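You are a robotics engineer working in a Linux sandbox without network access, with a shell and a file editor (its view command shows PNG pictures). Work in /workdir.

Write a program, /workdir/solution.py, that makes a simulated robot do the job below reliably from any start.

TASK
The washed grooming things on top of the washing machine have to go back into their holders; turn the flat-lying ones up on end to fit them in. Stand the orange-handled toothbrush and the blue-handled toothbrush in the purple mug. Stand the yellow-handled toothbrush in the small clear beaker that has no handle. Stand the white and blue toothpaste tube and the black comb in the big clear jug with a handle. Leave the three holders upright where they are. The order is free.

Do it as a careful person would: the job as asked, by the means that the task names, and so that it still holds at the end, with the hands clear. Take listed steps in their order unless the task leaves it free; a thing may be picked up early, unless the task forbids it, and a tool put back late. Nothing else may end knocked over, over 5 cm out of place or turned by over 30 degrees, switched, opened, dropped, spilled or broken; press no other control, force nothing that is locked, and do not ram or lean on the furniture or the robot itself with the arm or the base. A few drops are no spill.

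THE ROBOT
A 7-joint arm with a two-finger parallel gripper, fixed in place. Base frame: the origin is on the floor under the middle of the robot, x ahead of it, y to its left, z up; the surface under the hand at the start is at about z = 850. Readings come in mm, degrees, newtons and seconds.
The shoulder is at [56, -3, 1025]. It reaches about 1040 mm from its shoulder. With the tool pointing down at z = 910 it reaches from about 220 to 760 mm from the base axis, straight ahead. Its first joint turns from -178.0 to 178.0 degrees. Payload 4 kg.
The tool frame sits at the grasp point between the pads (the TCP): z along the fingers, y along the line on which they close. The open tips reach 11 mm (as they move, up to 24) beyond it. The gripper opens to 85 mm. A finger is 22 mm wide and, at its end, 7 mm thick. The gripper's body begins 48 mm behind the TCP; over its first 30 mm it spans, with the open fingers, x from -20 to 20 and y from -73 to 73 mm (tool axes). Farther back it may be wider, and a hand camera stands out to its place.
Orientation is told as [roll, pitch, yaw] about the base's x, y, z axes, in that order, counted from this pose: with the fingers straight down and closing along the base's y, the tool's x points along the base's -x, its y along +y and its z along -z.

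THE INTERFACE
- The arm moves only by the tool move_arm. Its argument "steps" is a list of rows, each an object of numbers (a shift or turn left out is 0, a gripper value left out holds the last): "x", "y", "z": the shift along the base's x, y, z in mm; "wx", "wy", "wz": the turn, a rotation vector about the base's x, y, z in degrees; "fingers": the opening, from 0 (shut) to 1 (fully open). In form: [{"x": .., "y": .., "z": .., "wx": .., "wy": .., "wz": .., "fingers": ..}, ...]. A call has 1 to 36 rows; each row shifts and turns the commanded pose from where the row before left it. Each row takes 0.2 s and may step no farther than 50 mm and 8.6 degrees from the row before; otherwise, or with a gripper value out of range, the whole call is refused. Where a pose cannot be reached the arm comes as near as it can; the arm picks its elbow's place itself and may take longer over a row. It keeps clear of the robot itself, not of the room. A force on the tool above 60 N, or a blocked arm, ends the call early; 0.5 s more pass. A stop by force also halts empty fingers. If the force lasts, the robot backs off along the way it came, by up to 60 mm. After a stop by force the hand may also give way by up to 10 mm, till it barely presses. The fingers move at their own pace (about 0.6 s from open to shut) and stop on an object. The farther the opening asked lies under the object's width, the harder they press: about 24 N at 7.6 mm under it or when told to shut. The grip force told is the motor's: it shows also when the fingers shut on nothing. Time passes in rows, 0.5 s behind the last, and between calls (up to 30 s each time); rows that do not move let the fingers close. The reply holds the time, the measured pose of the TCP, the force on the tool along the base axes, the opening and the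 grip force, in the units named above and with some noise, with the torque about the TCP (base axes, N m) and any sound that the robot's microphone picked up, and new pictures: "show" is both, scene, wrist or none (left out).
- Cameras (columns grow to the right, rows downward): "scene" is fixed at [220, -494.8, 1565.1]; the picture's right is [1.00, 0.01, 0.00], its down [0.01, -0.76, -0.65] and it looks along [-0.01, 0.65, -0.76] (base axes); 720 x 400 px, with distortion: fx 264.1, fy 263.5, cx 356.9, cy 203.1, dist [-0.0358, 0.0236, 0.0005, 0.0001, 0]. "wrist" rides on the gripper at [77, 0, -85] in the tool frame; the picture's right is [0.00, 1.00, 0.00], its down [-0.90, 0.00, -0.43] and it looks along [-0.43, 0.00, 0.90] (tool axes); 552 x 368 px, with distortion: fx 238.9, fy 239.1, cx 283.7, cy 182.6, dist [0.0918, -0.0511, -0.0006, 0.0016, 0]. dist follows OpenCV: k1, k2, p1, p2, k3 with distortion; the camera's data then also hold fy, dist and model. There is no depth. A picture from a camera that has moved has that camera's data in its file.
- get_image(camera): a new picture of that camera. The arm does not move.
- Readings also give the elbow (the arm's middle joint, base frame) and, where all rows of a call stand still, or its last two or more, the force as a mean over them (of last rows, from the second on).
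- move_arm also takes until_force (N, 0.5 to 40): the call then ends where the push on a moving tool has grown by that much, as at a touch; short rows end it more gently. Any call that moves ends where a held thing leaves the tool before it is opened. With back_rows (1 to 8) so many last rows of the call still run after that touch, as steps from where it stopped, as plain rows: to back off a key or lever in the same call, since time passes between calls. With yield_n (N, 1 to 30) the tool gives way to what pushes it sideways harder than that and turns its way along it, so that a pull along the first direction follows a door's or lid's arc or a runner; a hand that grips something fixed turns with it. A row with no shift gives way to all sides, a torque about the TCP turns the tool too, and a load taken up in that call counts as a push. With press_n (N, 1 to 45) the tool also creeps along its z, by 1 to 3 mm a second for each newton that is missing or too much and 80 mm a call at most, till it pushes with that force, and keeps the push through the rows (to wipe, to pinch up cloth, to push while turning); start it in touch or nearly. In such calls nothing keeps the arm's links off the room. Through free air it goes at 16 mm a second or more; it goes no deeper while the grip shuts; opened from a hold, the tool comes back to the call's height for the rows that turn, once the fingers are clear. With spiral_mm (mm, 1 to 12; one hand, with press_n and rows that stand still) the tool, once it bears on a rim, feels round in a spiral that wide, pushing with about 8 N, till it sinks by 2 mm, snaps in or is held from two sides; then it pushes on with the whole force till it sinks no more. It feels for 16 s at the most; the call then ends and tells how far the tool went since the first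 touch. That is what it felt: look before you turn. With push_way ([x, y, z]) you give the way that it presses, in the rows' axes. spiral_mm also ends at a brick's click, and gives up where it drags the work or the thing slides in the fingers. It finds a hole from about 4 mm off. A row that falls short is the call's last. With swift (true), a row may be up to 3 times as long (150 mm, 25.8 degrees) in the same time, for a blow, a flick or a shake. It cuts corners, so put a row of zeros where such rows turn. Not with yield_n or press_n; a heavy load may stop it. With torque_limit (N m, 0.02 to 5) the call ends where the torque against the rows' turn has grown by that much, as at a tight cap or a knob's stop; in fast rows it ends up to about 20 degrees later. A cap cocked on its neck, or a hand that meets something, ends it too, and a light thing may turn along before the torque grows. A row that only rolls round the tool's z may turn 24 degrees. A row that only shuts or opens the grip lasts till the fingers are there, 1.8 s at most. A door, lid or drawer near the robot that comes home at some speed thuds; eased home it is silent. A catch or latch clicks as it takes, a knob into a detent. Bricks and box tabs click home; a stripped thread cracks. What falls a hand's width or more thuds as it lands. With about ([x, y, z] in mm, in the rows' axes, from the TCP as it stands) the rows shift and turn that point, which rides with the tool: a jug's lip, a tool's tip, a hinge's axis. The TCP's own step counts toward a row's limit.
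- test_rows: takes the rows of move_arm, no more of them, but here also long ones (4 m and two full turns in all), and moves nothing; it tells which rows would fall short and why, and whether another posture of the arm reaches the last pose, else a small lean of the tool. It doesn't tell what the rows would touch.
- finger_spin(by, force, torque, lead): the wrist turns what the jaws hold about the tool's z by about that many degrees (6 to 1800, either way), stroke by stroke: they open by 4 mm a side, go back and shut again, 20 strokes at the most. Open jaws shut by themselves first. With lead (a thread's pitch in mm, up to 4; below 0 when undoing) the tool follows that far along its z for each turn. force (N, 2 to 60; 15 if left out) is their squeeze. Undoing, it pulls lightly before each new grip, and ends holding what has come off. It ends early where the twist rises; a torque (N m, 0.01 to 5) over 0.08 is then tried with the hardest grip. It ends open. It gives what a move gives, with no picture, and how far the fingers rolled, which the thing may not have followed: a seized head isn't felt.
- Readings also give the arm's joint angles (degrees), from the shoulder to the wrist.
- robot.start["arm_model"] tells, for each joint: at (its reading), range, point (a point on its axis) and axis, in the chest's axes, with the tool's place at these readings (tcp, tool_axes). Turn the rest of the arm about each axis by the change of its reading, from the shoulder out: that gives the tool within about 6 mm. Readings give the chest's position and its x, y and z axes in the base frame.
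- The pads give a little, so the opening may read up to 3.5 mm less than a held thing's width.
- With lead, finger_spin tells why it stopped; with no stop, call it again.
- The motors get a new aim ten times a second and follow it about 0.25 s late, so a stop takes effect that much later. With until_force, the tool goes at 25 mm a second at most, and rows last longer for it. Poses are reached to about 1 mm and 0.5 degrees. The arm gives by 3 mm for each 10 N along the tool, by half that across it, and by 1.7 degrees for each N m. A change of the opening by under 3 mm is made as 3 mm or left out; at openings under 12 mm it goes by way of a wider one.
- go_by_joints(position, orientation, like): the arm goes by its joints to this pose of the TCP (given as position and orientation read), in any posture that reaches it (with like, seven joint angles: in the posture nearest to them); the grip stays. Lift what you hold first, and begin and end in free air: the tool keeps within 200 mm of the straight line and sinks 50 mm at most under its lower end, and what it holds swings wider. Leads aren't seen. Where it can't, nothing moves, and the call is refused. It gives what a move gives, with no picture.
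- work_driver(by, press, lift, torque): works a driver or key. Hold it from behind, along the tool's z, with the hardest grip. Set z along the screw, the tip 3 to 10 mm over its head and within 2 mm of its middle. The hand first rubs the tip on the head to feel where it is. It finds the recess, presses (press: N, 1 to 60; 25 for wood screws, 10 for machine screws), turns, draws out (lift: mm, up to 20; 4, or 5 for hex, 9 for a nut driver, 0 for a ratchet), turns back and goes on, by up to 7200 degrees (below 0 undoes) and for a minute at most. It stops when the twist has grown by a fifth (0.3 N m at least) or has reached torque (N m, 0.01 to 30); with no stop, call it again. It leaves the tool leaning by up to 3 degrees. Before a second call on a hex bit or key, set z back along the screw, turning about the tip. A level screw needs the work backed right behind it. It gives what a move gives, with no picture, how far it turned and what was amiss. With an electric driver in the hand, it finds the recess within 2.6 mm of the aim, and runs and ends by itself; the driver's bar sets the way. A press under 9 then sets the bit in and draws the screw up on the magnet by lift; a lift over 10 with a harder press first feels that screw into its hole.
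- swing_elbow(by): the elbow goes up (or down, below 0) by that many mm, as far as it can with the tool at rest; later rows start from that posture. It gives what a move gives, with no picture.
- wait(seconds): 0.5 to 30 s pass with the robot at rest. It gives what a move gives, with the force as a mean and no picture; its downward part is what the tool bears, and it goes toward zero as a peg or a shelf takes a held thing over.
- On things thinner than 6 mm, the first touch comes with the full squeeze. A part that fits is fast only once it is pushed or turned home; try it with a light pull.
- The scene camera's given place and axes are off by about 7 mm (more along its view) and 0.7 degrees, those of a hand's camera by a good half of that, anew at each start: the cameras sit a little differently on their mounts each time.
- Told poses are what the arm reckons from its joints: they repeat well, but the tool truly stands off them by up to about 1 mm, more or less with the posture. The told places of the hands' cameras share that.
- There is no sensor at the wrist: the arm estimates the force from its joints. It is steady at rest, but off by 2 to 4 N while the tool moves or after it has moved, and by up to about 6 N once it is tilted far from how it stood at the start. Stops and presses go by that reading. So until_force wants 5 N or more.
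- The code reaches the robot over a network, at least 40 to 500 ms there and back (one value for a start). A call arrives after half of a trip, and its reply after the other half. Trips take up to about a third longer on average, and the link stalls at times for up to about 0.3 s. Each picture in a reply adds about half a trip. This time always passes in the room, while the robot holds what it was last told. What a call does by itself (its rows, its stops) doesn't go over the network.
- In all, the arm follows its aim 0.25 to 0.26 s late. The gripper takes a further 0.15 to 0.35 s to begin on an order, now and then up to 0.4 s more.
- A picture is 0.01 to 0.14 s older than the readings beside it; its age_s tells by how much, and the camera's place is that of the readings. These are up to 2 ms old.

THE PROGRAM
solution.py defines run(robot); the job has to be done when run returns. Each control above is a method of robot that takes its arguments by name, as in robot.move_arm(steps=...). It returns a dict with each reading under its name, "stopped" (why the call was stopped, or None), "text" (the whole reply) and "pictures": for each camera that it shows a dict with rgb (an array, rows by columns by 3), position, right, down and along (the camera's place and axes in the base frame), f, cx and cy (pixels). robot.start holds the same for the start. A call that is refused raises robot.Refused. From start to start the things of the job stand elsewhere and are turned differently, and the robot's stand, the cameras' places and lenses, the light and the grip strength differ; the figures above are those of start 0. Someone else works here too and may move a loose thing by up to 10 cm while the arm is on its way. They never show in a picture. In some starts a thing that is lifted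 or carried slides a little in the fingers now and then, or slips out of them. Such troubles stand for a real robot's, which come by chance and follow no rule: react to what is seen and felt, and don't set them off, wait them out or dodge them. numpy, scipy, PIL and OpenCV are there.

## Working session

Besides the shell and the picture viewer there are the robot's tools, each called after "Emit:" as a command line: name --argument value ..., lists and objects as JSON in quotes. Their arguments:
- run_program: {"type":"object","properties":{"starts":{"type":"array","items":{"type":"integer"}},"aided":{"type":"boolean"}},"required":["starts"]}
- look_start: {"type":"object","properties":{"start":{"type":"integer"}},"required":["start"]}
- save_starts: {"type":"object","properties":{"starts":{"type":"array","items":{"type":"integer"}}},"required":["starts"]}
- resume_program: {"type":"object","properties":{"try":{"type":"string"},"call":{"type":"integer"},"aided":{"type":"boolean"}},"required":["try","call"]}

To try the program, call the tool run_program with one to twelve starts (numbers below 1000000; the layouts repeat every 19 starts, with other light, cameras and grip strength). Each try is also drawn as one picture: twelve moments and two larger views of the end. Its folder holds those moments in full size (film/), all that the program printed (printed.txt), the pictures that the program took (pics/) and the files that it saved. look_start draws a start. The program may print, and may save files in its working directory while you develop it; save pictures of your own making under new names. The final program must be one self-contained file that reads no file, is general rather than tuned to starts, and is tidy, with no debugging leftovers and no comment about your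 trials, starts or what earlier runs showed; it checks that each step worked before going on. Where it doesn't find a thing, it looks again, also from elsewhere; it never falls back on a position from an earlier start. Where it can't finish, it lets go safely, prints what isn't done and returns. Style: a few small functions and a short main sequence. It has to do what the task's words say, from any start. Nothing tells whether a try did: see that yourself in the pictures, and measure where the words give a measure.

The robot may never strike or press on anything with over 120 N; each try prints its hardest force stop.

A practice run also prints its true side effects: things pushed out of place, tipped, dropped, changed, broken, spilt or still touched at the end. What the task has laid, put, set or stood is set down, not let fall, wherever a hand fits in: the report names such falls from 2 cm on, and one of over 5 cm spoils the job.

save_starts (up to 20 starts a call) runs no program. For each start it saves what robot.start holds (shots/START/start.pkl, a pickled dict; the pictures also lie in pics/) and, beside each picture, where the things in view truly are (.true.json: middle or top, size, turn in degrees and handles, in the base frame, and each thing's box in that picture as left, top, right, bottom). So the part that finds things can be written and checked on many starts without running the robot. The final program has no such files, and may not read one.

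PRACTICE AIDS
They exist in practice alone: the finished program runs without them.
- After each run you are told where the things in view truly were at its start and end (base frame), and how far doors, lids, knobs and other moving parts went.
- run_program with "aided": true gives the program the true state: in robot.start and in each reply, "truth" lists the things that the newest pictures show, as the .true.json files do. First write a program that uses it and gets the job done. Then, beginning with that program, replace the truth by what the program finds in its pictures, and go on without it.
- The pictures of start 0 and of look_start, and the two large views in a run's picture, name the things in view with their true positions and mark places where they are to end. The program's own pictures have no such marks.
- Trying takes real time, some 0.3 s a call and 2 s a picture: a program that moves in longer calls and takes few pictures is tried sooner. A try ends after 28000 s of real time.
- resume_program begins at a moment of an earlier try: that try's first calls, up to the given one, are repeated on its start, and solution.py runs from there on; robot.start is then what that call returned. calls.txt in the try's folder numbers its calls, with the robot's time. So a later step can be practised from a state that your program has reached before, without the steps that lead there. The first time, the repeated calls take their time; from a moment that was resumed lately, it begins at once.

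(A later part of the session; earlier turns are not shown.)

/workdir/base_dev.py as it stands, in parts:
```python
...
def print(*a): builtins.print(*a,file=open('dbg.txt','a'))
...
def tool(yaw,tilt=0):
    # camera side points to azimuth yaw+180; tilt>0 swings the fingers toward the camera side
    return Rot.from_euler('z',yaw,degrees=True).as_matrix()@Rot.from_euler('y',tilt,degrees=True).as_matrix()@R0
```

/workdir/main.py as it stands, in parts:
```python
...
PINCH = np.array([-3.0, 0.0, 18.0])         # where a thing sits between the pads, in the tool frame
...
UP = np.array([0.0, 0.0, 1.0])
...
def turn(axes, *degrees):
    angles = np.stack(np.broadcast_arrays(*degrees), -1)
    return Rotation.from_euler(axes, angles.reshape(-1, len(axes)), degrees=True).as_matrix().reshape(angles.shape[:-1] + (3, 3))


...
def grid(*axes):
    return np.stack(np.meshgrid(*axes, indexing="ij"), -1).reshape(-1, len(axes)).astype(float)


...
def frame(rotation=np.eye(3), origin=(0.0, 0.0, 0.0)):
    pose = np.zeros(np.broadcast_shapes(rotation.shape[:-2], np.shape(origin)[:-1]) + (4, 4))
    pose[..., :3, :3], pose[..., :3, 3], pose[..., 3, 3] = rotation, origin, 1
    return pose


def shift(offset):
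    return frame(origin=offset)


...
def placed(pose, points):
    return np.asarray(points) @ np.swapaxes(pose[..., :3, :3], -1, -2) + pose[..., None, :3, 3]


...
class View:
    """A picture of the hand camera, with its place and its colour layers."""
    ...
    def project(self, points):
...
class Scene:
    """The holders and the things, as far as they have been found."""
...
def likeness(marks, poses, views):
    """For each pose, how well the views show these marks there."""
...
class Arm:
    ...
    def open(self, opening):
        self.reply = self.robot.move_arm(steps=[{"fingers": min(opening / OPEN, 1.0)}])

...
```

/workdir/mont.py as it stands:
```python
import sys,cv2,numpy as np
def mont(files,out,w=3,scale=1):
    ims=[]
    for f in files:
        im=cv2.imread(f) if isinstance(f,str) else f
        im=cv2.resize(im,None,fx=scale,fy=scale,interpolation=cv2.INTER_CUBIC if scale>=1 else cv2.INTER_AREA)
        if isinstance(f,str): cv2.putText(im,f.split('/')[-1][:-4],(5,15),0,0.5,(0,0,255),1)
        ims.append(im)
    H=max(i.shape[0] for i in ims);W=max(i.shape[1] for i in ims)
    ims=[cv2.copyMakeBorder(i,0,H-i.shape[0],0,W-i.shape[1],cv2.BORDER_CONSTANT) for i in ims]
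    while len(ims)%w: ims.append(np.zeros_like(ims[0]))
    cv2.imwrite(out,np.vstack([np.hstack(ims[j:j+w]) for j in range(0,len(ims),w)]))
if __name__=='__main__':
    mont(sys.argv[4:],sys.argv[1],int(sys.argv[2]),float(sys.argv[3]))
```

```bash
cd /workdir && cut -c1-190 runs/006_start0/dbg.txt | sed -n '1,400p' | grep -v "move_arm 1 " | awk 'NR>28' | head -150
```

```text
[32 106s] locate_holder beaker <[732.3 198.  850. ] z-az 0 lean 0 x-az 0> 0.47 (0.0s)
[32 110s] locate_loose toothpaste tube <[506.9 219.6 850. ] z-az 0 lean 0 x-az 91> 0.34 (4.6s)
[32 113s] locate_loose comb <[ 515.8 -323.8  852.5] z-az -6 lean 90 x-az 174> 0.32 (2.8s)
[32 114s] locate_loose blue toothbrush <[ 512.5 -140.7  856. ] z-az -90 lean 90 x-az 90> 0.83 (1.0s)
[32 115s] locate_loose orange toothbrush <[ 422.7 -131.5  856. ] z-az -90 lean 90 x-az 90> 0.82 (0.6s)
[32 115s] locate_loose yellow toothbrush <[463.4  96.7 856. ] z-az -89 lean 90 x-az 91> 0.72 (0.7s)
[33 126s]    move_arm 11 t 97.0 [ 421.   214.8 1120.     3.6  -25.2] j [55, -1, 14, 99, 17, 62, 136] F [0.9, -0.9, 0.9] w 85.2  
[35 130s]    move_arm 10 t 101.0 [ 453.9  286.5 1119.3  -51.9  -25. ] j [62, 26, 19, 65, 16, 93, 84] F [0.4, -1.3, -0.2] w 85.2  
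[36 132s] locate_loose toothpaste tube <[505.6 221.5 850. ] z-az 0 lean 0 x-az -86> 0.48 (1.2s)
[36 132s] plan_grip toothpaste tube <[497.1 221.7 988.5] z-az -1 lean 135 x-az 179> <[ 91.9   0.  103.9] z-az 180 lean 135 x-az -90> 60 (0.1s)
[37 136s]    move_arm 10 t 106.2 [ 496.6  221.8 1046.1   -1.1  -44.7] j [61, 7, 17, 117, 55, 35, 94] F [0.3, -0.5, 0.1] w 85.2  
[40 142s]    move_arm 13 t 112.0 [497.2 221.6 988.4  -1.3 -45.2] j [65, 14, 23, 124, 71, 27, 74] F [0.4, 1.0, -0.2] w 60.0  
[42 146s]    move_arm 4 t 115.3 [ 497.8  221.6 1028.6   -1.2  -44.8] j [63, 9, 20, 119, 59, 32, 89] F [-0.4, 0.5, -0.3] w 12.8  
[43 148s] locate_held toothpaste tube <[ 87.6  -0.  133.2] z-az 180 lean 144 x-az -90> 0.29 (0.1s)
[43 149s] plan_setting toothpaste tube [ 10.3  -4.4 298.9  -1.1] (0.6s)
[44 157s]    move_arm 18 t 121.6 [ 617.3 -115.7 1159.1  -60.9  -37.2] j [29, 24, 38, 71, 18, 69, 119] F [-0.1, -0.1, -1.1] w 12.8  
[45 160s] locate_holder jug <[ 616.2 -231.9  850. ] z-az 0 lean 0 x-az -44> 0.50 (0.1s)
[45 160s] locate_held toothpaste tube <[ 78.4  -0.  130. ] z-az 180 lean 147 x-az -90> 0.28 (0.0s)
[46 164s]    move_arm 6 t 124.9 [ 622.1 -228.9 1152.4  -61.1  -34.2] j [11, 25, 34, 67, 10, 66, 134] F [-0.7, 0.0, -0.2] w 12.8  
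[48 167s] locate_holder jug <[ 617.4 -233.1  850. ] z-az 0 lean 0 x-az -72> 0.23 (0.1s)
[48 167s] locate_held toothpaste tube <[ 78.2  -0.  129.4] z-az 180 lean 147 x-az -90> 0.35 (0.1s)
[50 179s]    move_arm 26 t 134.2 [ 622.4 -228.5 1008.9  -61.1  -34.4] j [14, 31, 36, 88, 10, 42, 128] F [-0.1, -0.7, -0.3] w 12.8  
[52 182s]    move_arm 3 t 136.9 [ 612.3 -211.  1039.   -61.   -34.5] j [17, 27, 37, 87, 12, 47, 126] F [0.5, -0.6, -1.4] w 29.2  
[53 184s]    move_arm 2 t 138.1 [ 612.2 -211.2 1063.7  -61.1  -34.6] j [17, 26, 37, 84, 12, 51, 127] F [-1.1, 0.0, -0.9] w 29.2  
[55 187s]    move_arm 5 t 142.5 [ 552.2 -177.  1118.7  -40.7  -25.1] j [8, 13, 27, 85, 4, 60, 156] F [-0.6, -0.9, -0.8] w 85.2  
[57 192s]    move_arm 10 t 147.2 [ 624.4 -147.4 1119.5  -95.9  -25. ] j [12, 41, 38, 42, 0, 97, 102] F [-0.2, -0.8, -0.2] w 85.2  
[58 193s] locate_holder jug <[ 615.8 -232.5  850. ] z-az 0 lean 0 x-az 16> 0.53 (0.1s)
[58 196s] locate_stowed toothpaste tube <[ 615.8 -214.9  857. ] z-az 90 lean 0 x-az 30> 0.20 (3.2s)
[58 197s] plan_grip comb <[ 537.1 -326.1  876.1] z-az -6 lean 140 x-az -6> <[ 91.1  -0.  107.2] z-az -180 lean 130 x-az 0> 54 (0.1s)
[59 203s]    move_arm 19 t 156.3 [ 536.7 -325.3 1052.8 -186.1   40.1] j [-19, 20, 39, 99, -58, 50, 80] F [-0.3, 0.2, 0.3] w 85.2  
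[61 205s]    move_arm 2 t 158.9 [ 536.2 -326.5 1006.4 -186.2   40.2] j [-22, 23, 35, 104, -65, 46, 89] F [-0.5, -0.4, 0.8] w 54.4  
[62 207s] locate_loose comb <[ 566.6 -398.9  852.5] z-az -0 lean 90 x-az 180> 0.31 (1.2s)
[62 207s] plan_grip comb <[ 579.9 -398.9  876.1] z-az -0 lean 140 x-az -0> <[ 97.2   0.  112.3] z-az -180 lean 130 x-az 0> 54 (0.1s)
[62 207s] plan_grip comb <[ 579.9 -398.9  876.1] z-az -0 lean 140 x-az -0> <[ 97.2   0.  112.3] z-az -180 lean 130 x-az 0> 54 (0.1s)
[63 210s]    move_arm 6 t 163.6 [ 580.7 -398.9 1060.6 -179.8   39.9] j [-30, 33, 37, 78, -60, 64, 82] F [-0.2, 0.1, 0.4] w 54.4  
[65 213s]    move_arm 3 t 165.9 [ 579.8 -399.1 1006.3 -179.9   40.3] j [-31, 35, 34, 84, -65, 59, 90] F [-0.4, 0.6, 0.2] w 54.4  
[66 215s] locate_loose comb <[ 685.6 -395.5  852.5] z-az 180 lean 90 x-az -0> 0.26 (1.1s)
[66 215s] plan_grip comb <[ 539.  -394.4  876.1] z-az -0 lean 140 x-az -0> <[ 97.2   0.  112.3] z-az -180 lean 130 x-az 0> 54 (0.1s)
[66 215s] plan_grip comb <[ 539.  -394.4  876.1] z-az -0 lean 140 x-az -0> <[ 97.2   0.  112.3] z-az -180 lean 130 x-az 0> 54 (0.1s)
[67 217s]    move_arm 4 t 170.0 [ 538.9 -393.9 1059.3 -180.3   40.1] j [-31, 29, 37, 84, -60, 64, 86] F [-0.5, -0.3, 0.3] w 54.4  
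[69 219s]    move_arm 3 t 172.4 [ 538.8 -395.1 1005.4 -180.4   39.9] j [-33, 32, 35, 90, -65, 59, 94] F [-0.1, -0.8, 0.8] w 54.4  
[70 221s] locate_loose comb <[ 490.1 -394.9  852.5] z-az -0 lean 90 x-az 180> 0.26 (0.9s)
[70 222s] plan_grip comb <[ 503.5 -394.9  876.1] z-az -0 lean 140 x-az -0> <[ 97.2   0.  112.3] z-az -180 lean 130 x-az 0> 54 (0.1s)
[70 222s] plan_grip comb <[ 503.5 -394.9  876.1] z-az -0 lean 140 x-az -0> <[ 97.2   0.  112.3] z-az -180 lean 130 x-az 0> 54 (0.1s)
[71 224s]    move_arm 4 t 176.2 [ 502.6 -394.8 1059.2 -180.3   40. ] j [-34, 26, 36, 89, -59, 64, 90] F [-0.5, -1.3, -0.3] w 54.4  
[73 226s]    move_arm 3 t 178.6 [ 503.1 -394.5 1006.1 -179.9   40.4] j [-36, 30, 35, 94, -65, 61, 99] F [-0.9, -0.4, 0.9] w 54.4  
[74 228s] locate_loose comb <[ 622.4 -395.1  852.5] z-az 180 lean 90 x-az -0> 0.27 (0.8s)
[74 228s] plan_grip comb <[ 475.8 -395.1  876.1] z-az -0 lean 140 x-az -0> <[ 97.2   0.  112.3] z-az -180 lean 130 x-az 0> 54 (0.0s)
[75 230s]    move_arm 3 t 182.1 [ 504.  -394.8 1059.7 -179.9   40.4] j [-35, 26, 36, 88, -60, 65, 90] F [-0.6, 0.3, 0.9] w 54.4  
[76 231s] plan_grip blue toothbrush <[ 512.5 -255.1  877.2] z-az 90 lean 150 x-az 90> <[88.5  0.  75.6] z-az 180 lean 120 x-az -0> 32 (0.0s)
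[77 234s]    move_arm 15 t 187.4 [ 512.2 -254.6 1052.2  -89.6   29.9] j [-34, 45, 22, 47, -36, 113, 136] F [-0.3, 0.1, 1.2] w 85.2  
[79 237s]    move_arm 2 t 190.8 [ 511.9 -254.8 1007.2  -90.1   30. ] j [-34, 46, 21, 54, -34, 106, 139] F [-1.0, -0.4, 1.8] w 31.6  
[80 239s] locate_loose blue toothbrush <[ 512.9 -137.6  856. ] z-az -90 lean 90 x-az 90> 0.84 (0.2s)
[80 239s] plan_grip blue toothbrush <[ 512.9 -252.   877.2] z-az 90 lean 150 x-az 90> <[88.5  0.  75.6] z-az 180 lean 120 x-az -0> 32 (0.0s)
[81 240s]    move_arm 4 t 193.8 [ 513.8 -252.2  926.3  -90.1   30.1] j [-32, 49, 21, 63, -35, 95, 144] F [0.0, -0.3, 2.1] w 32.0  
[82 242s] locate_loose blue toothbrush <[ 513.9 -135.9  856. ] z-az -89 lean 90 x-az 91> 0.93 (0.1s)
[82 242s] plan_grip blue toothbrush <[ 515.4 -258.4  877.2] z-az 91 lean 150 x-az 91> <[95.4  0.  79.6] z-az -180 lean 120 x-az 0> 32 (0.0s)
[83 243s]    move_arm 3 t 196.5 [ 515.6 -259.   896.8  -89.    30.2] j [-33, 52, 20, 62, -35, 93, 146] F [0.3, 0.1, 2.1] w 31.6  
[84 247s]    move_arm 15 t 200.1 [ 515.3 -259.   876.   -89.1   29.7] j [-33, 53, 20, 64, -34, 90, 147] F [-1.0, -0.1, 2.4] w 31.6 stopped in row 14: the force on the tool changed by as much
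[87 252s]    move_arm 5 t 204.3 [ 515.1 -259.2  917.6  -89.1   29.6] j [-33, 50, 20, 61, -33, 95, 145] F [0.7, 0.1, 1.5] w 6.0  
[88 254s] locate_held blue toothbrush <[96.3  0.  80.1] z-az -180 lean 120 x-az 0> 0.80 (0.0s)
[88 255s] plan_setting blue toothbrush [ 10.6   3.1 293.6   8.5] (0.5s)
[89 263s]    move_arm 21 t 211.1 [ 693.6   98.  1165.   -66.1  -51.2] j [41, 49, 38, 34, 23, 95, 101] F [-0.9, 0.3, -1.1] w 6.0  
[90 265s] locate_holder mug <[679.8 -18.4 850. ] z-az 0 lean 0 x-az 0> 0.97 (0.1s)
[90 265s] locate_held blue toothbrush <[97.9  0.  82.6] z-az -180 lean 121 x-az 0> 0.79 (0.0s)
[91 268s]    move_arm 6 t 214.3 [ 688.8  -14.3 1168.2  -66.3  -50.8] j [38, 40, 40, 52, 25, 80, 104] F [-0.8, -0.3, -1.9] w 6.0  
[92 270s]    move_arm 4 t 216.1 [ 688.6  -14.  1084.4  -66.7  -50.9] j [40, 42, 39, 65, 26, 70, 95] F [0.0, -0.7, -1.3] w 6.0  
[93 273s] locate_holder mug <[672.2 -59.1 850. ] z-az 0 lean 0 x-az 0> 0.51 (0.1s)
[93 273s] locate_held blue toothbrush <[98.8  0.  83.2] z-az -180 lean 121 x-az 0> 0.78 (0.0s)
[95 280s]    move_arm 19 t 223.1 [688.6 -14.7 987.9 -66.3 -51. ] j [41, 48, 39, 75, 26, 58, 86] F [-1.0, -0.5, -1.4] w 6.0  
[97 283s]    move_arm 3 t 226.0 [ 677.8   10.8 1010.   -66.5  -50.9] j [43, 46, 39, 73, 26, 63, 86] F [-0.8, -0.6, -0.2] w 21.9  
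[98 285s]    move_arm 4 t 227.6 [ 677.8   10.3 1093.8  -66.6  -50.9] j [42, 42, 40, 64, 26, 72, 94] F [-0.6, 0.1, -1.4] w 21.9  
[100 289s]    move_arm 9 t 231.9 [ 599.5   12.5 1120.7  -21.4  -25.4] j [23, 15, 20, 82, 7, 62, 152] F [0.2, 0.0, -0.1] w 85.2  
[102 293s]    move_arm 10 t 235.9 [ 659.1   62.4 1120.6  -77.1  -24.8] j [27, 45, 32, 32, 3, 103, 99] F [0.8, -1.0, 1.3] w 85.2  
[103 294s] locate_holder mug <[679.5 -19.3 850. ] z-az 0 lean 0 x-az 0> 1.05 (0.1s)
[103 295s] locate_stowed blue toothbrush <[667.7  -0.2 857. ] z-az -58 lean 27 x-az 130> 0.55 (0.7s)
[103 295s] plan_grip orange toothbrush <[ 422.7 -245.9  877.2] z-az 90 lean 150 x-az 90> <[88.5  0.  75.6] z-az 180 lean 120 x-az -0> 32 (0.0s)
[104 299s]    move_arm 16 t 241.8 [ 421.8 -246.1 1063.6  -90.    29.9] j [-34, 34, 28, 66, -31, 109, 147] F [0.9, -0.7, 1.7] w 85.2  
[106 302s]    move_arm 3 t 245.0 [ 422.5 -246.4 1007.   -89.8   30.1] j [-33, 36, 28, 73, -31, 101, 151] F [0.4, 1.1, 1.2] w 31.6  
[107 303s] locate_loose orange toothbrush <[ 424.1 -130.   856. ] z-az -90 lean 90 x-az 90> 0.77 (0.1s)
[107 303s] plan_grip orange toothbrush <[ 424.1 -244.4  877.2] z-az 90 lean 150 x-az 90> <[88.5  0.  75.6] z-az 180 lean 120 x-az -0> 32 (0.0s)
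[108 305s]    move_arm 4 t 247.9 [ 424.2 -243.3  926.9  -89.8   30.1] j [-32, 41, 28, 81, -33, 90, 156] F [0.3, 0.2, 1.6] w 31.6  
[109 307s] locate_loose orange toothbrush <[ 425.2 -128.1  856. ] z-az -90 lean 90 x-az 90> 0.84 (0.2s)
[109 307s] plan_grip orange toothbrush <[ 425.2 -242.5  877.2] z-az 90 lean 150 x-az 90> <[88.5  0.  75.6] z-az 180 lean 120 x-az -0> 32 (0.0s)
[110 308s]    move_arm 2 t 250.5 [ 425.6 -242.7  896.5  -89.9   30. ] j [-32, 43, 26, 83, -34, 86, 158] F [0.9, -0.2, 2.1] w 31.6  
[111 311s]    move_arm 15 t 254.0 [ 425.6 -242.7  876.1  -89.9   30. ] j [-33, 45, 26, 84, -34, 84, 159] F [0.5, 0.1, 1.9] w 31.6 stopped in row 14: the force on the tool changed by as much 
[114 317s]    move_arm 5 t 258.1 [ 425.1 -242.5  917.6  -89.9   29.9] j [-33, 41, 26, 82, -32, 88, 156] F [-0.2, -0.3, 0.4] w 10.0  
[115 319s] locate_held orange toothbrush <[88.5  0.  75.6] z-az 180 lean 120 x-az -0> 0.75 (0.0s)
[115 319s] plan_setting orange toothbrush [ 12.1  12.8 303.6   7.7] (0.5s)
[116 327s]    move_arm 22 t 265.0 [ 674.7  109.1 1166.9  -56.7  -52.5] j [46, 39, 30, 53, 34, 82, 98] F [0.6, -1.1, -1.7] w 10.0  
[117 329s] locate_holder mug <[678.  -17.1 850. ] z-az 0 lean 0 x-az 0> 0.89 (0.1s)
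[117 329s] locate_held orange toothbrush <[89.  -0.  75.9] z-az 180 lean 120 x-az -0> 0.83 (0.0s)
[118 332s]    move_arm 6 t 268.3 [ 688.5   -2.5 1166.6  -56.4  -52.4] j [38, 33, 32, 64, 34, 70, 102] F [-0.8, -0.4, -0.7] w 10.0  
[119 334s]    move_arm 4 t 269.9 [ 688.9   -1.4 1073.9  -56.5  -52.1] j [40, 37, 33, 76, 36, 59, 92] F [-0.5, -1.1, -0.5] w 10.0  
[120 337s] locate_holder mug <[681.7 -19.6 850. ] z-az 0 lean 0 x-az 0> 0.60 (0.1s)
[120 337s] locate_held orange toothbrush <[89.  -0.  75.9] z-az 180 lean 120 x-az -0> 0.83 (0.0s)
[122 345s]    move_arm 19 t 276.8 [688.3  -1.8 974.8 -56.6 -52.4] j [41, 44, 34, 84, 38, 48, 81] F [-0.4, -0.9, -0.4] w 10.0  
[124 349s]    move_arm 3 t 279.5 [673.5  21.7 996.6 -56.7 -52.2] j [45, 42, 35, 84, 37, 52, 81] F [-0.4, -0.6, -0.9] w 26.0  
[125 350s]    move_arm 5 t 281.3 [ 673.2   21.  1096.2  -56.7  -52.2] j [43, 35, 33, 75, 36, 63, 92] F [0.3, -0.8, -0.9] w 26.0  
[127 354s]    move_arm 8 t 285.8 [ 600.4   12.3 1120.2  -21.6  -25. ] j [18, 15, 14, 81, 9, 62, 150] F [1.5, -0.1, -0.7] w 85.2  
[129 359s]    move_arm 10 t 290.2 [ 660.1   63.6 1118.8  -76.6  -24.9] j [26, 45, 27, 32, 6, 103, 98] F [-0.5, -1.3, -0.5] w 85.2  
[130 360s] locate_holder mug <[679.3 -19.7 850. ] z-az 0 lean 0 x-az 0> 0.91 (0.1s)
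[130 361s] locate_stowed blue toothbrush <[666.9  -2.4 857. ] z-az -57 lean 27 x-az 150> 0.70 (0.6s)
[130 361s] locate_stowed orange toothbrush <[682.1   1.4 857. ] z-az -61 lean 21 x-az 139> 0.60 (0.7s)
[130 361s] plan_grip yellow toothbrush <[464.9 -17.7 877.2] z-az 91 lean 150 x-az 91> <[88.5  0.  75.6] z-az -180 lean 120 x-az 0> 32 (0.0s)
[131 365s]    move_arm 10 t 295.7 [ 464.4  -17.7 1070.1  -89.5   30. ] j [-9, 19, 20, 87, -32, 91, 124] F [0.3, 0.0, 0.6] w 85.2  
[133 367s]    move_arm 3 t 298.5 [ 464.8  -18.2 1007.   -89.2   30. ] j [-10, 23, 19, 94, -33, 82, 129] F [0.3, 0.4, 2.2] w 31.6  
[134 369s] locate_loose yellow toothbrush <[463.4  98.  856. ] z-az -89 lean 90 x-az 91> 0.70 (0.2s)
[134 369s] plan_grip yellow toothbrush <[464.9 -16.4 877.2] z-az 91 lean 150 x-az 91> <[88.5  0.  75.6] z-az -180 lean 120 x-az 0> 32 (0.0s)
[135 371s]    move_arm 4 t 301.4 [464.5 -15.4 926.7 -89.2  30. ] j [-10, 29, 18, 102, -37, 71, 137] F [-1.1, -0.3, 1.4] w 32.0  
[136 372s] locate_loose yellow toothbrush <[464.2  99.1 856. ] z-az -89 lean 90 x-az 91> 0.78 (0.2s)
[136 372s] plan_grip yellow toothbrush <[465.6 -15.3 877.2] z-az 91 lean 150 x-az 91> <[88.5  0.  75.6] z-az -180 lean 120 x-az 0> 32 (0.0s)
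[137 374s]    move_arm 3 t 304.3 [465.2 -15.4 896.5 -89.2  30. ] j [-11, 32, 17, 104, -39, 67, 140] F [-0.5, 0.2, 2.2] w 31.6  
[138 377s]    move_arm 15 t 307.8 [465.4 -16.1 876.  -89.3  29.9] j [-11, 34, 17, 105, -40, 65, 142] F [-0.4, -0.1, 2.9] w 31.6 stopped in row 13: the force on the tool changed by as much as
[141 382s]    move_arm 5 t 311.9 [466.2 -15.5 917.5 -89.3  30.2] j [-11, 30, 18, 102, -38, 70, 138] F [0.2, -0.4, 0.9] w 10.0  
[142 384s] locate_held yellow toothbrush <[88.   0.  79.6] z-az -180 lean 122 x-az 0> 0.61 (0.0s)
[142 384s] plan_setting yellow toothbrush [ -6.    2.2 336.5  12.3] (0.4s)
[143 393s]    move_arm 23 t 319.1 [ 658.   283.7 1176.8  -23.4  -45.8] j [51, 33, 16, 55, 33, 72, 113] F [-1.2, -1.4, -0.6] w 9.5  
[144 396s] locate_holder beaker <[731.6 198.5 850. ] z-az 0 lean 0 x-az 0> 0.44 (0.1s)
[144 396s] locate_held yellow toothbrush <[86.2  0.  84.6] z-az -180 lean 125 x-az 0> 0.65 (0.0s)
[145 399s]    move_arm 6 t 322.6 [ 731.4  197.7 1178.6  -23.5  -43.2] j [36, 35, 13, 49, 27, 69, 126] F [-1.4, -0.4, -0.2] w 9.5  
[146 401s]    move_arm 5 t 324.4 [ 730.2  199.2 1074.5  -23.6  -43.2] j [39, 36, 16, 67, 29, 53, 116] F [0.4, -1.4, -0.8] w 9.5  
[147 403s] locate_holder beaker <[732.7 199.5 850. ] z-az 0 lean 0 x-az 0> 0.37 (0.1s)
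[147 403s] locate_held yellow toothbrush <[86.2  0.  86.1] z-az -180 lean 125 x-az 0> 0.67 (0.0s)
[149 412s]    move_arm 18 t 331.0 [731.7 197.8 980.5 -23.5 -42.3] j [40, 41, 18, 75, 32, 42, 108] F [-0.4, -0.6, 0.2] w 9.5  
[151 416s]    move_arm 3 t 333.7 [ 709.8  208.2 1006.9  -23.5  -42.6] j [43, 38, 20, 77, 31, 45, 108] F [-0.2, -1.3, -2.1] w 25.2  
[152 417s]    move_arm 4 t 335.3 [ 710.   207.4 1088.8  -23.7  -42.3] j [41, 34, 16, 67, 29, 56, 116] F [-1.4, 0.1, -0.3] w 25.2  
[154 421s]    move_arm 5 t 338.9 [ 646.8  205.1 1119.9   -4.8  -25.2] j [26, 27, 1, 63, 13, 68, 148] F [-0.6, 0.0, -0.4] w 84.8  
[156 425s]    move_arm 10 t 342.8 [ 634.7  235.3 1120.2  -59.9  -25.1] j [38, 49, 17, 24, 13, 107, 97] F [-0.1, -0.7, -0.6] w 84.8  
[157 426s] locate_holder beaker <[732.3 198.2 850. ] z-az 0 lean 0 x-az 0> 0.47 (0.1s)
[157 427s] locate_stowed yellow toothbrush <[712.8 201.7 857. ] z-az -20 lean 26 x-az -3> 0.57 (0.6s)
```

View /workdir/runs/006_start0/film.png

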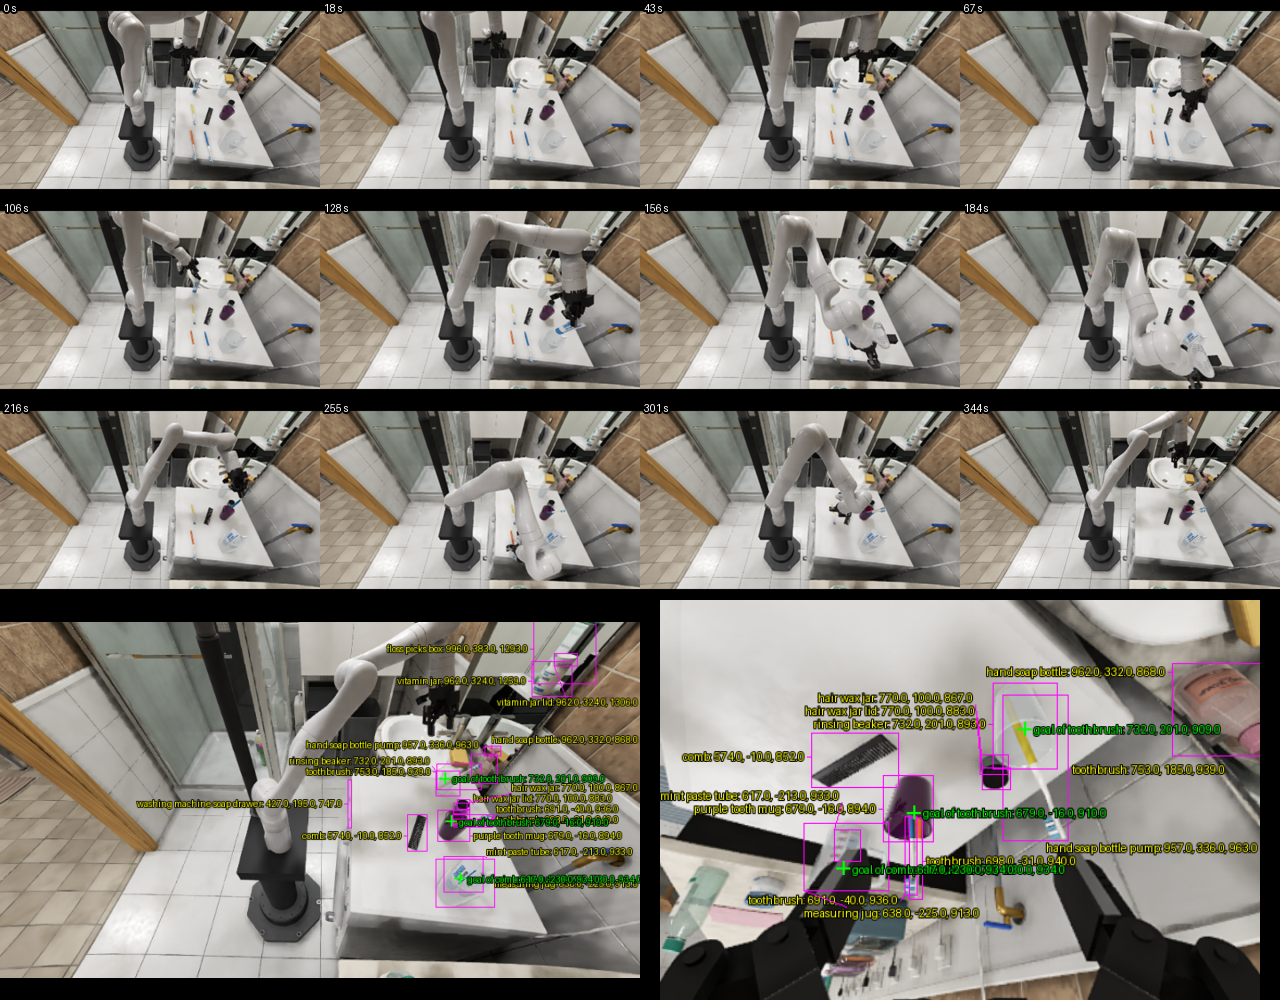

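```bash
cd /workdir && ls runs/006_start0/pics/*.png | xargs -n1 basename | tr '\n' ' '; cd runs/006_start0/pics; python3 ../../../mont.py ../../../v/m.png 3 1 043_wrist.png 045_wrist.png 048_wrist.png 056_wrist.png 058_wrist.png 088_wrist.png 090_wrist.png 093_wrist.png 120_wrist.png 128_wrist.png 130_wrist.png 147_wrist.png
```

```text
000_scene.png 000_wrist.png 005_wrist.png 008_wrist.png 010_wrist.png 014_wrist.png 016_wrist.png 019_wrist.png 021_wrist.png 024_wrist.png 026_wrist.png 029_wrist.png 031_wrist.png 035_wrist.png 037_wrist.png 040_wrist.png 042_wrist.png 045_wrist.png 047_wrist.png 056_wrist.png 059_wrist.png 062_wrist.png 072_wrist.png 075_wrist.png 080_wrist.png 085_wrist.png 089_wrist.png 094_wrist.png 101_wrist.png 104_wrist.png 111_wrist.png 113_wrist.png 117_wrist.png 126_wrist.png 128_wrist.png 133_wrist.png 135_wrist.png 142_wrist.png 144_wrist.png 148_wrist.png 157_wrist.png 159_wrist.png 163_wrist.png 166_wrist.png 172_wrist.png 175_wrist.png 178_wrist.png 187_wrist.png 189_wrist.png [ WARN:0@0.016] global loadsave.cpp:275 findDecoder imread_('043_wrist.png'): can't open/read file: check file path/integrity
Traceback (most recent call last):
  File "/workdir/runs/006_start0/pics/../../../mont.py", line 14, in <module>
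    mont(sys.argv[4:],sys.argv[1],int(sys.argv[2]),float(sys.argv[3]))
    ~~~~^^^^^^^^^^^^^^^^^^^^^^^^^^^^^^^^^^^^^^^^^^^^^^^^^^^^^^^^^^^^^^
  File "/workdir/runs/006_start0/pics/../../../mont.py", line 6, in mont
    im=cv2.resize(im,None,fx=scale,fy=scale,interpolation=cv2.INTER_CUBIC if scale>=1 else cv2.INTER_AREA)
cv2.error: OpenCV(4.12.0) /io/opencv/modules/imgproc/src/resize.cpp:4208: error: (-215:Assertion failed) !ssize.empty() in function 'resize'
```

View /workdir/v/m.png

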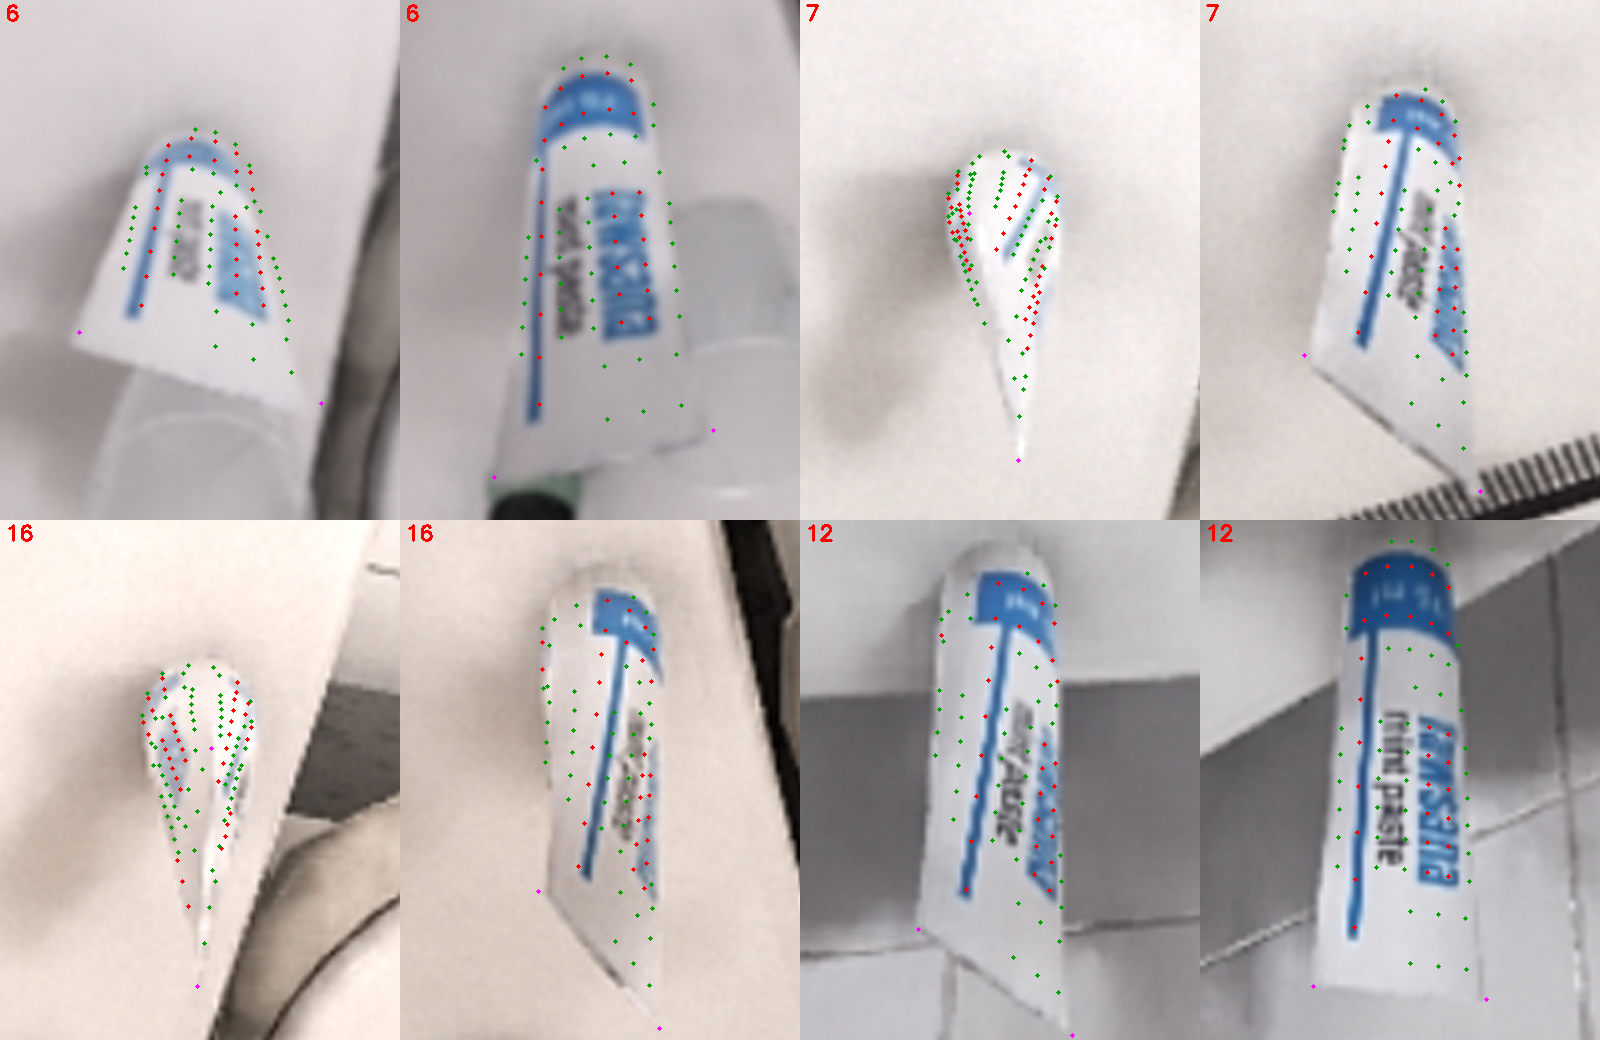

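```bash
cd /workdir && cat > lg.py <<'E'
import pickle,glob,sys,numpy as np,cv2
from mont import mont
def load(run):
    f=sorted(glob.glob(f'runs/{run}/log.pkl'))[-1]
    return pickle.load(open(f,'rb'))
def pic(log,i):
    im=log[i-1][2]['pictures']['wrist']['rgb'][:,:,::-1].copy(); cv2.putText(im,str(i),(5,20),0,.7,(0,0,255),2); return im
if __name__=='__main__':
    st,log,est=load(sys.argv[1])
    idx=[int(a) for a in sys.argv[4:]] or [i+1 for i,l in enumerate(log) if l[2].get('pictures')]
    mont([pic(log,i) for i in idx],'v/m.png',int(sys.argv[2]),float(sys.argv[3]))
E
python3 lg.py 006_start0 3 0.9 43 45 48 56 58 88 90 93 120 128 130 147; python3 - <<'E'
from lg import *
st,log,est=load('006_start0')
for i in (43,45,48,56,88,93,115,120,142,147):
    r=log[i-1][2]; print(i,r['position'],[ {k:v for k,v in t.items() if k in('name','centre','size','yaw','tilt','axes','up')} for t in r['truth'] if t['centre'][2]>880 and ('tube' in t['name'] or 'brush' in t['name'])])
print(log[42][2]['truth'][0]); print(log[83][2]['text'])
E
```

```text
43 [497.1, 221.5, 1028.5] [{'name': 'mint paste tube', 'centre': [505.0, 222.0, 969.0], 'size': [48.0, 35.0, 158.0], 'yaw': -175.0, 'tilt': 1}]
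45 [617.0, -115.7, 1159.5] [{'name': 'mint paste tube', 'centre': [618.0, -116.0, 1100.0], 'size': [48.0, 35.0, 158.0], 'yaw': 125.0, 'tilt': 8}]
48 [621.9, -228.3, 1144.6] [{'name': 'mint paste tube', 'centre': [622.0, -226.0, 1085.0], 'size': [48.0, 35.0, 158.0], 'yaw': 125.0, 'tilt': 11}]
56 [552.2, -176.1, 1120.0] [{'name': 'mint paste tube', 'centre': [617.0, -213.0, 933.0], 'size': [48.0, 35.0, 158.0], 'yaw': 122.0, 'tilt': 0}]
88 [515.1, -259.0, 917.2] [{'name': 'toothbrush', 'centre': [510.0, -229.0, 896.0], 'size': [12.0, 17.0, 184.0], 'yaw': 171.0, 'tilt': 90}, {'name': 'mint paste tube', 'centre': [617.0, -213.0, 933.0], 'size': [48.0, 35.0, 158.0], 'yaw': 122.0, 'tilt': 0}]
93 [688.4, -15.1, 1084.5] [{'name': 'toothbrush', 'centre': [690.0, -31.0, 1048.0], 'size': [12.0, 17.0, 184.0], 'yaw': -67.0, 'tilt': 9}, {'name': 'mint paste tube', 'centre': [617.0, -213.0, 933.0], 'size': [48.0, 35.0, 158.0], 'yaw': 122.0, 'tilt': 0}]
115 [425.0, -242.5, 917.3] [{'name': 'toothbrush', 'centre': [422.0, -221.0, 896.0], 'size': [12.0, 17.0, 184.0], 'yaw': 173.0, 'tilt': 90}, {'name': 'toothbrush', 'centre': [691.0, -40.0, 936.0], 'size': [12.0, 17.0, 184.0], 'yaw': -44.0, 'tilt': 32}, {'name': 'mint paste tube', 'centre': [617.0, -213.0, 933.0], 'size': [48.0, 35.0, 158.0], 'yaw': 122.0, 'tilt': 0}]
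120 [689.0, -1.3, 1074.2] [{'name': 'toothbrush', 'centre': [696.0, -18.0, 1050.0], 'size': [12.0, 17.0, 184.0], 'yaw': -57.0, 'tilt': 8}, {'name': 'toothbrush', 'centre': [691.0, -40.0, 936.0], 'size': [12.0, 17.0, 184.0], 'yaw': -44.0, 'tilt': 32}, {'name': 'mint paste tube', 'centre': [617.0, -213.0, 933.0], 'size': [48.0, 35.0, 158.0], 'yaw': 122.0, 'tilt': 0}]
142 [466.0, -15.5, 916.7] [{'name': 'toothbrush', 'centre': [698.0, -31.0, 940.0], 'size': [12.0, 17.0, 184.0], 'yaw': -59.0, 'tilt': 26}, {'name': 'toothbrush', 'centre': [691.0, -40.0, 936.0], 'size': [12.0, 17.0, 184.0], 'yaw': -44.0, 'tilt': 32}, {'name': 'mint paste tube', 'centre': [617.0, -213.0, 933.0], 'size': [48.0, 35.0, 158.0], 'yaw': 122.0, 'tilt': 0}, {'name': 'toothbrush', 'centre': [462.0, 7.0, 896.0], 'size': [12.0, 17.0, 184.0], 'yaw': -166.0, 'tilt': 90}]
147 [730.4, 198.8, 1074.3] [{'name': 'toothbrush', 'centre': [698.0, -31.0, 940.0], 'size': [12.0, 17.0, 184.0], 'yaw': -59.0, 'tilt': 26}, {'name': 'toothbrush', 'centre': [691.0, -40.0, 936.0], 'size': [12.0, 17.0, 184.0], 'yaw': -44.0, 'tilt': 32}, {'name': 'mint paste tube', 'centre': [617.0, -213.0, 933.0], 'size': [48.0, 35.0, 158.0], 'yaw': 122.0, 'tilt': 0}, {'name': 'toothbrush', 'centre': [744.0, 190.0, 1045.0], 'size': [12.0, 17.0, 184.0], 'yaw': -22.0, 'tilt': 14}]
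{'name': 'toothbrush', 'centre': [421.0, -221.0, 856.0], 'size': [12.0, 17.0, 184.0], 'yaw': 22.0, 'tilt': 90, 'foot_top_z': [850.0, 862.0]}
time_s: 200.1
position: [515.3, -259.0, 876.0]
orientation: [-0.1, 29.7, -89.1]
ft_force: [-1.0, -0.1, 2.4]
ft_torque: [0.09, -0.06, 0.09]
width: 31.6
finger_force: 0.0
joint angles: [-33.0, 53.0, 19.9, 64.0, -34.4, 90.3, 147.2]
elbow: [340.0, -189.0, 1276.0]
joints allow a turn about the tool's z of: [340.0, -80.0]
chest position: [-0.3, -0.1, 1024.8]
chest axes: [[1.0, 0.0, 0.0], [0.0, 1.0, 0.0], [0.0, 0.0, 1.0]]
stopped in row 14: the force on the tool changed by as much as was asked; the commanded pose now lies on the row's line, as far along as the tool got
```

View /workdir/v/m.png

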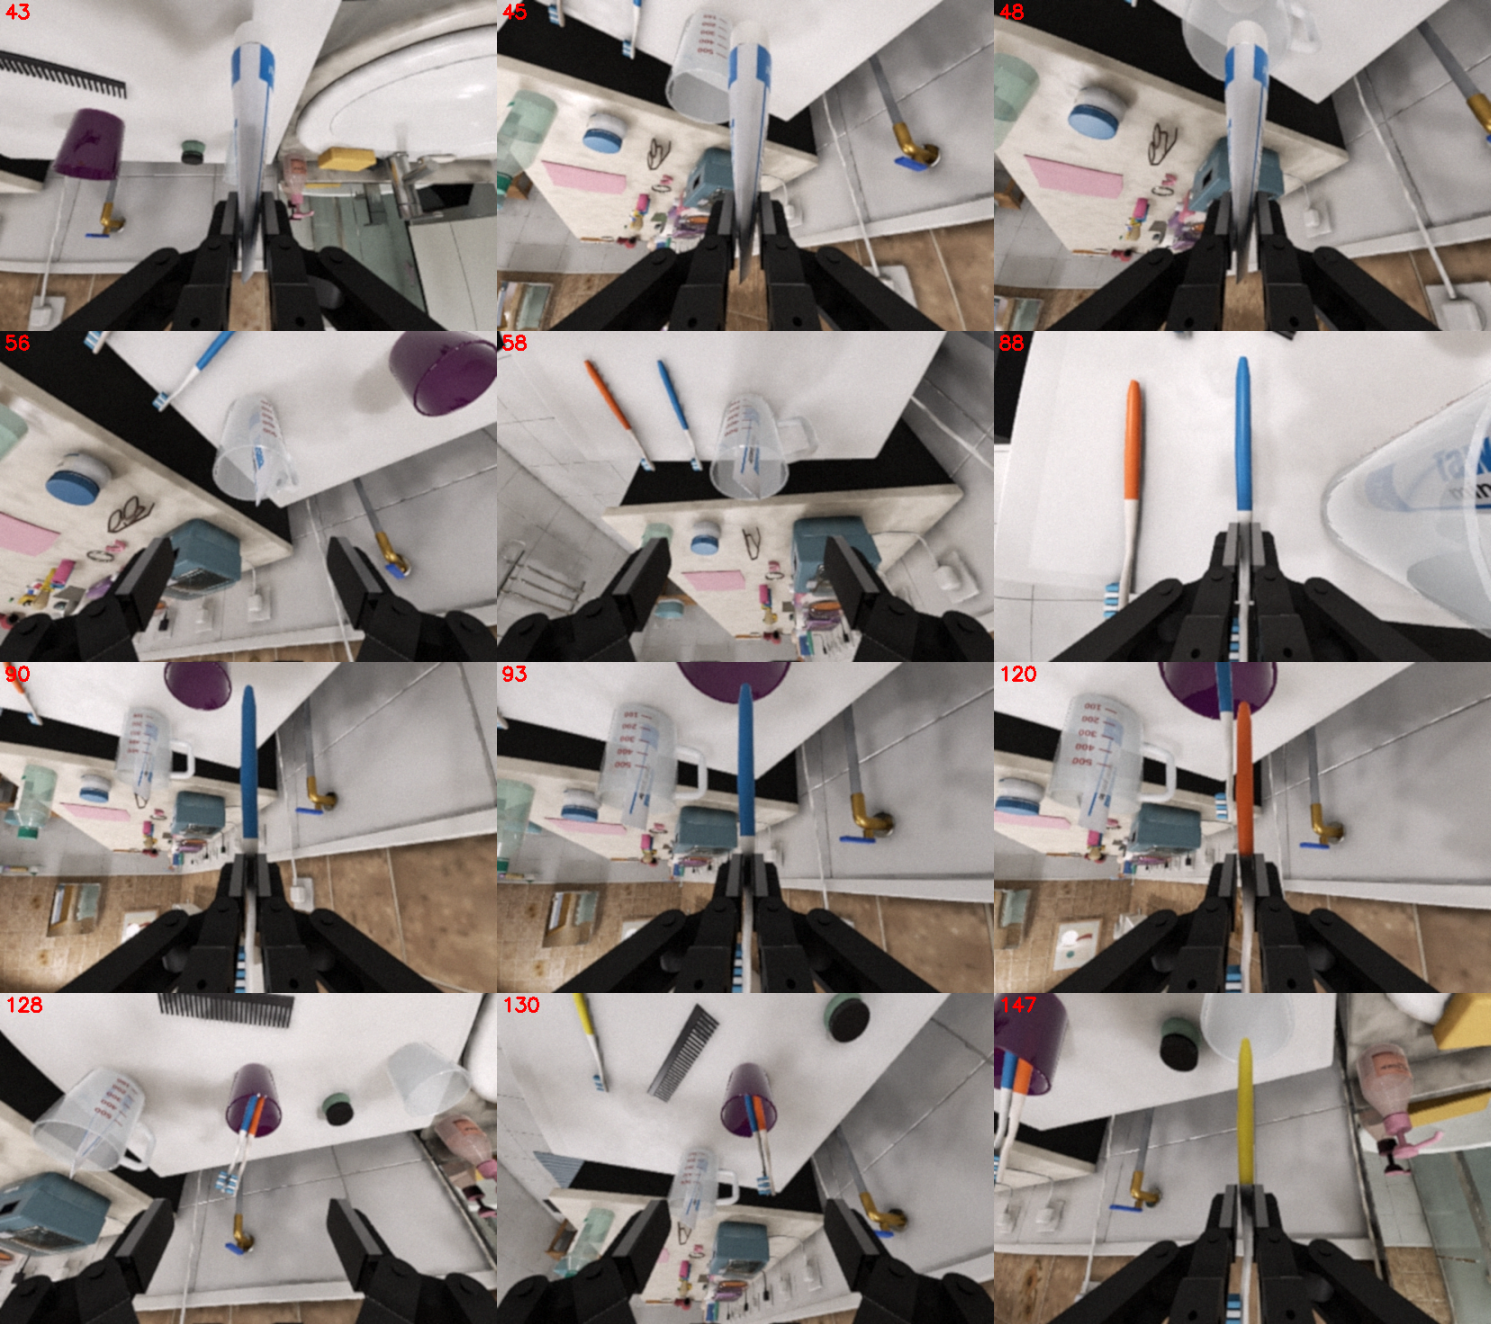

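```bash
cd /workdir && cat > ih.py <<'E'
from lg import *
from main import *
np.set_printoptions(suppress=True,precision=2,linewidth=200)
st,log,est=load('006_start0'); m=est[0][3]; print(m)
sc=Scene(np.zeros(3)); th=sc.things[0]
held=[e for e in est if e[1]=='plan_grip'][0][3][1]
ims=[]
for i in (43,48):
    v=View(log[i-1][2],m)
    p=grid(np.arange(-12,31,3),np.arange(-21,13,3))
    P=frame(turn("y", p[:, 1]), PINCH) @ shift(-PINCH) @ held @ shift(np.outer(-p[:, 0], UP))
    print((100*likeness(th.marks,v.tool@P,[v])).reshape(15,-1).astype(int)) if i==48 else 0
    k=4;M=np.array([[k,0,200-k*278],[0,k,0]],float)
    im=cv2.warpAffine(v.camera['rgb'][:,:,::-1],M,(400,1000),flags=cv2.INTER_CUBIC); Q=v.tool@held
    for mk in th.marks:
        pts=placed(Q,mk.points); ok=((v.eye-pts)*(mk.normals@Q[:3,:3].T)).sum(1)>0
        for u in v.project(pts[ok]): cv2.circle(im,tuple(int(a) for a in M@[*u,1]),2,(0,0,255) if mk.weight>0 else (0,160,0),-1)
    ims.append(im)
mont(ims,'v/m.png',2,.8)
E
python3 ih.py
```

```text
[ 4.15 -1.33  0.09  0.42]
[[ 8  8  1  8 17 14 13 17 15 12  7  3]
 [ 9  7  2 16 17 15 18 19 15 10  3  0]
 [ 9  5  7 20 17 19 23 19 14  4  1  0]
 [10  3 16 20 22 24 27 20  7  2  4  5]
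 [10  5 22 23 25 31 26 13  3  7  7  8]
 [ 8 12 23 23 29 33 21  9 10 10 12  9]
 [ 7 20 22 27 34 31 21 14 14 15 11  5]
 [ 6 20 22 33 34 29 19 17 15 12  6  6]
 [ 8 20 26 33 32 26 18 15 14  8  9  9]
 [13 19 31 29 31 22 16 14  9  9 11 10]
 [14 19 30 26 29 16 12 11  8 11 12 10]
 [14 23 27 28 25 13 11  7 10 12  7  4]
 [13 26 24 30 17 12 10  8 11  6  4  5]
 [13 26 24 29 14 13  5  8  7  4  7  9]
 [17 25 25 26 15 10  5  8  5 10 11  8]]
```

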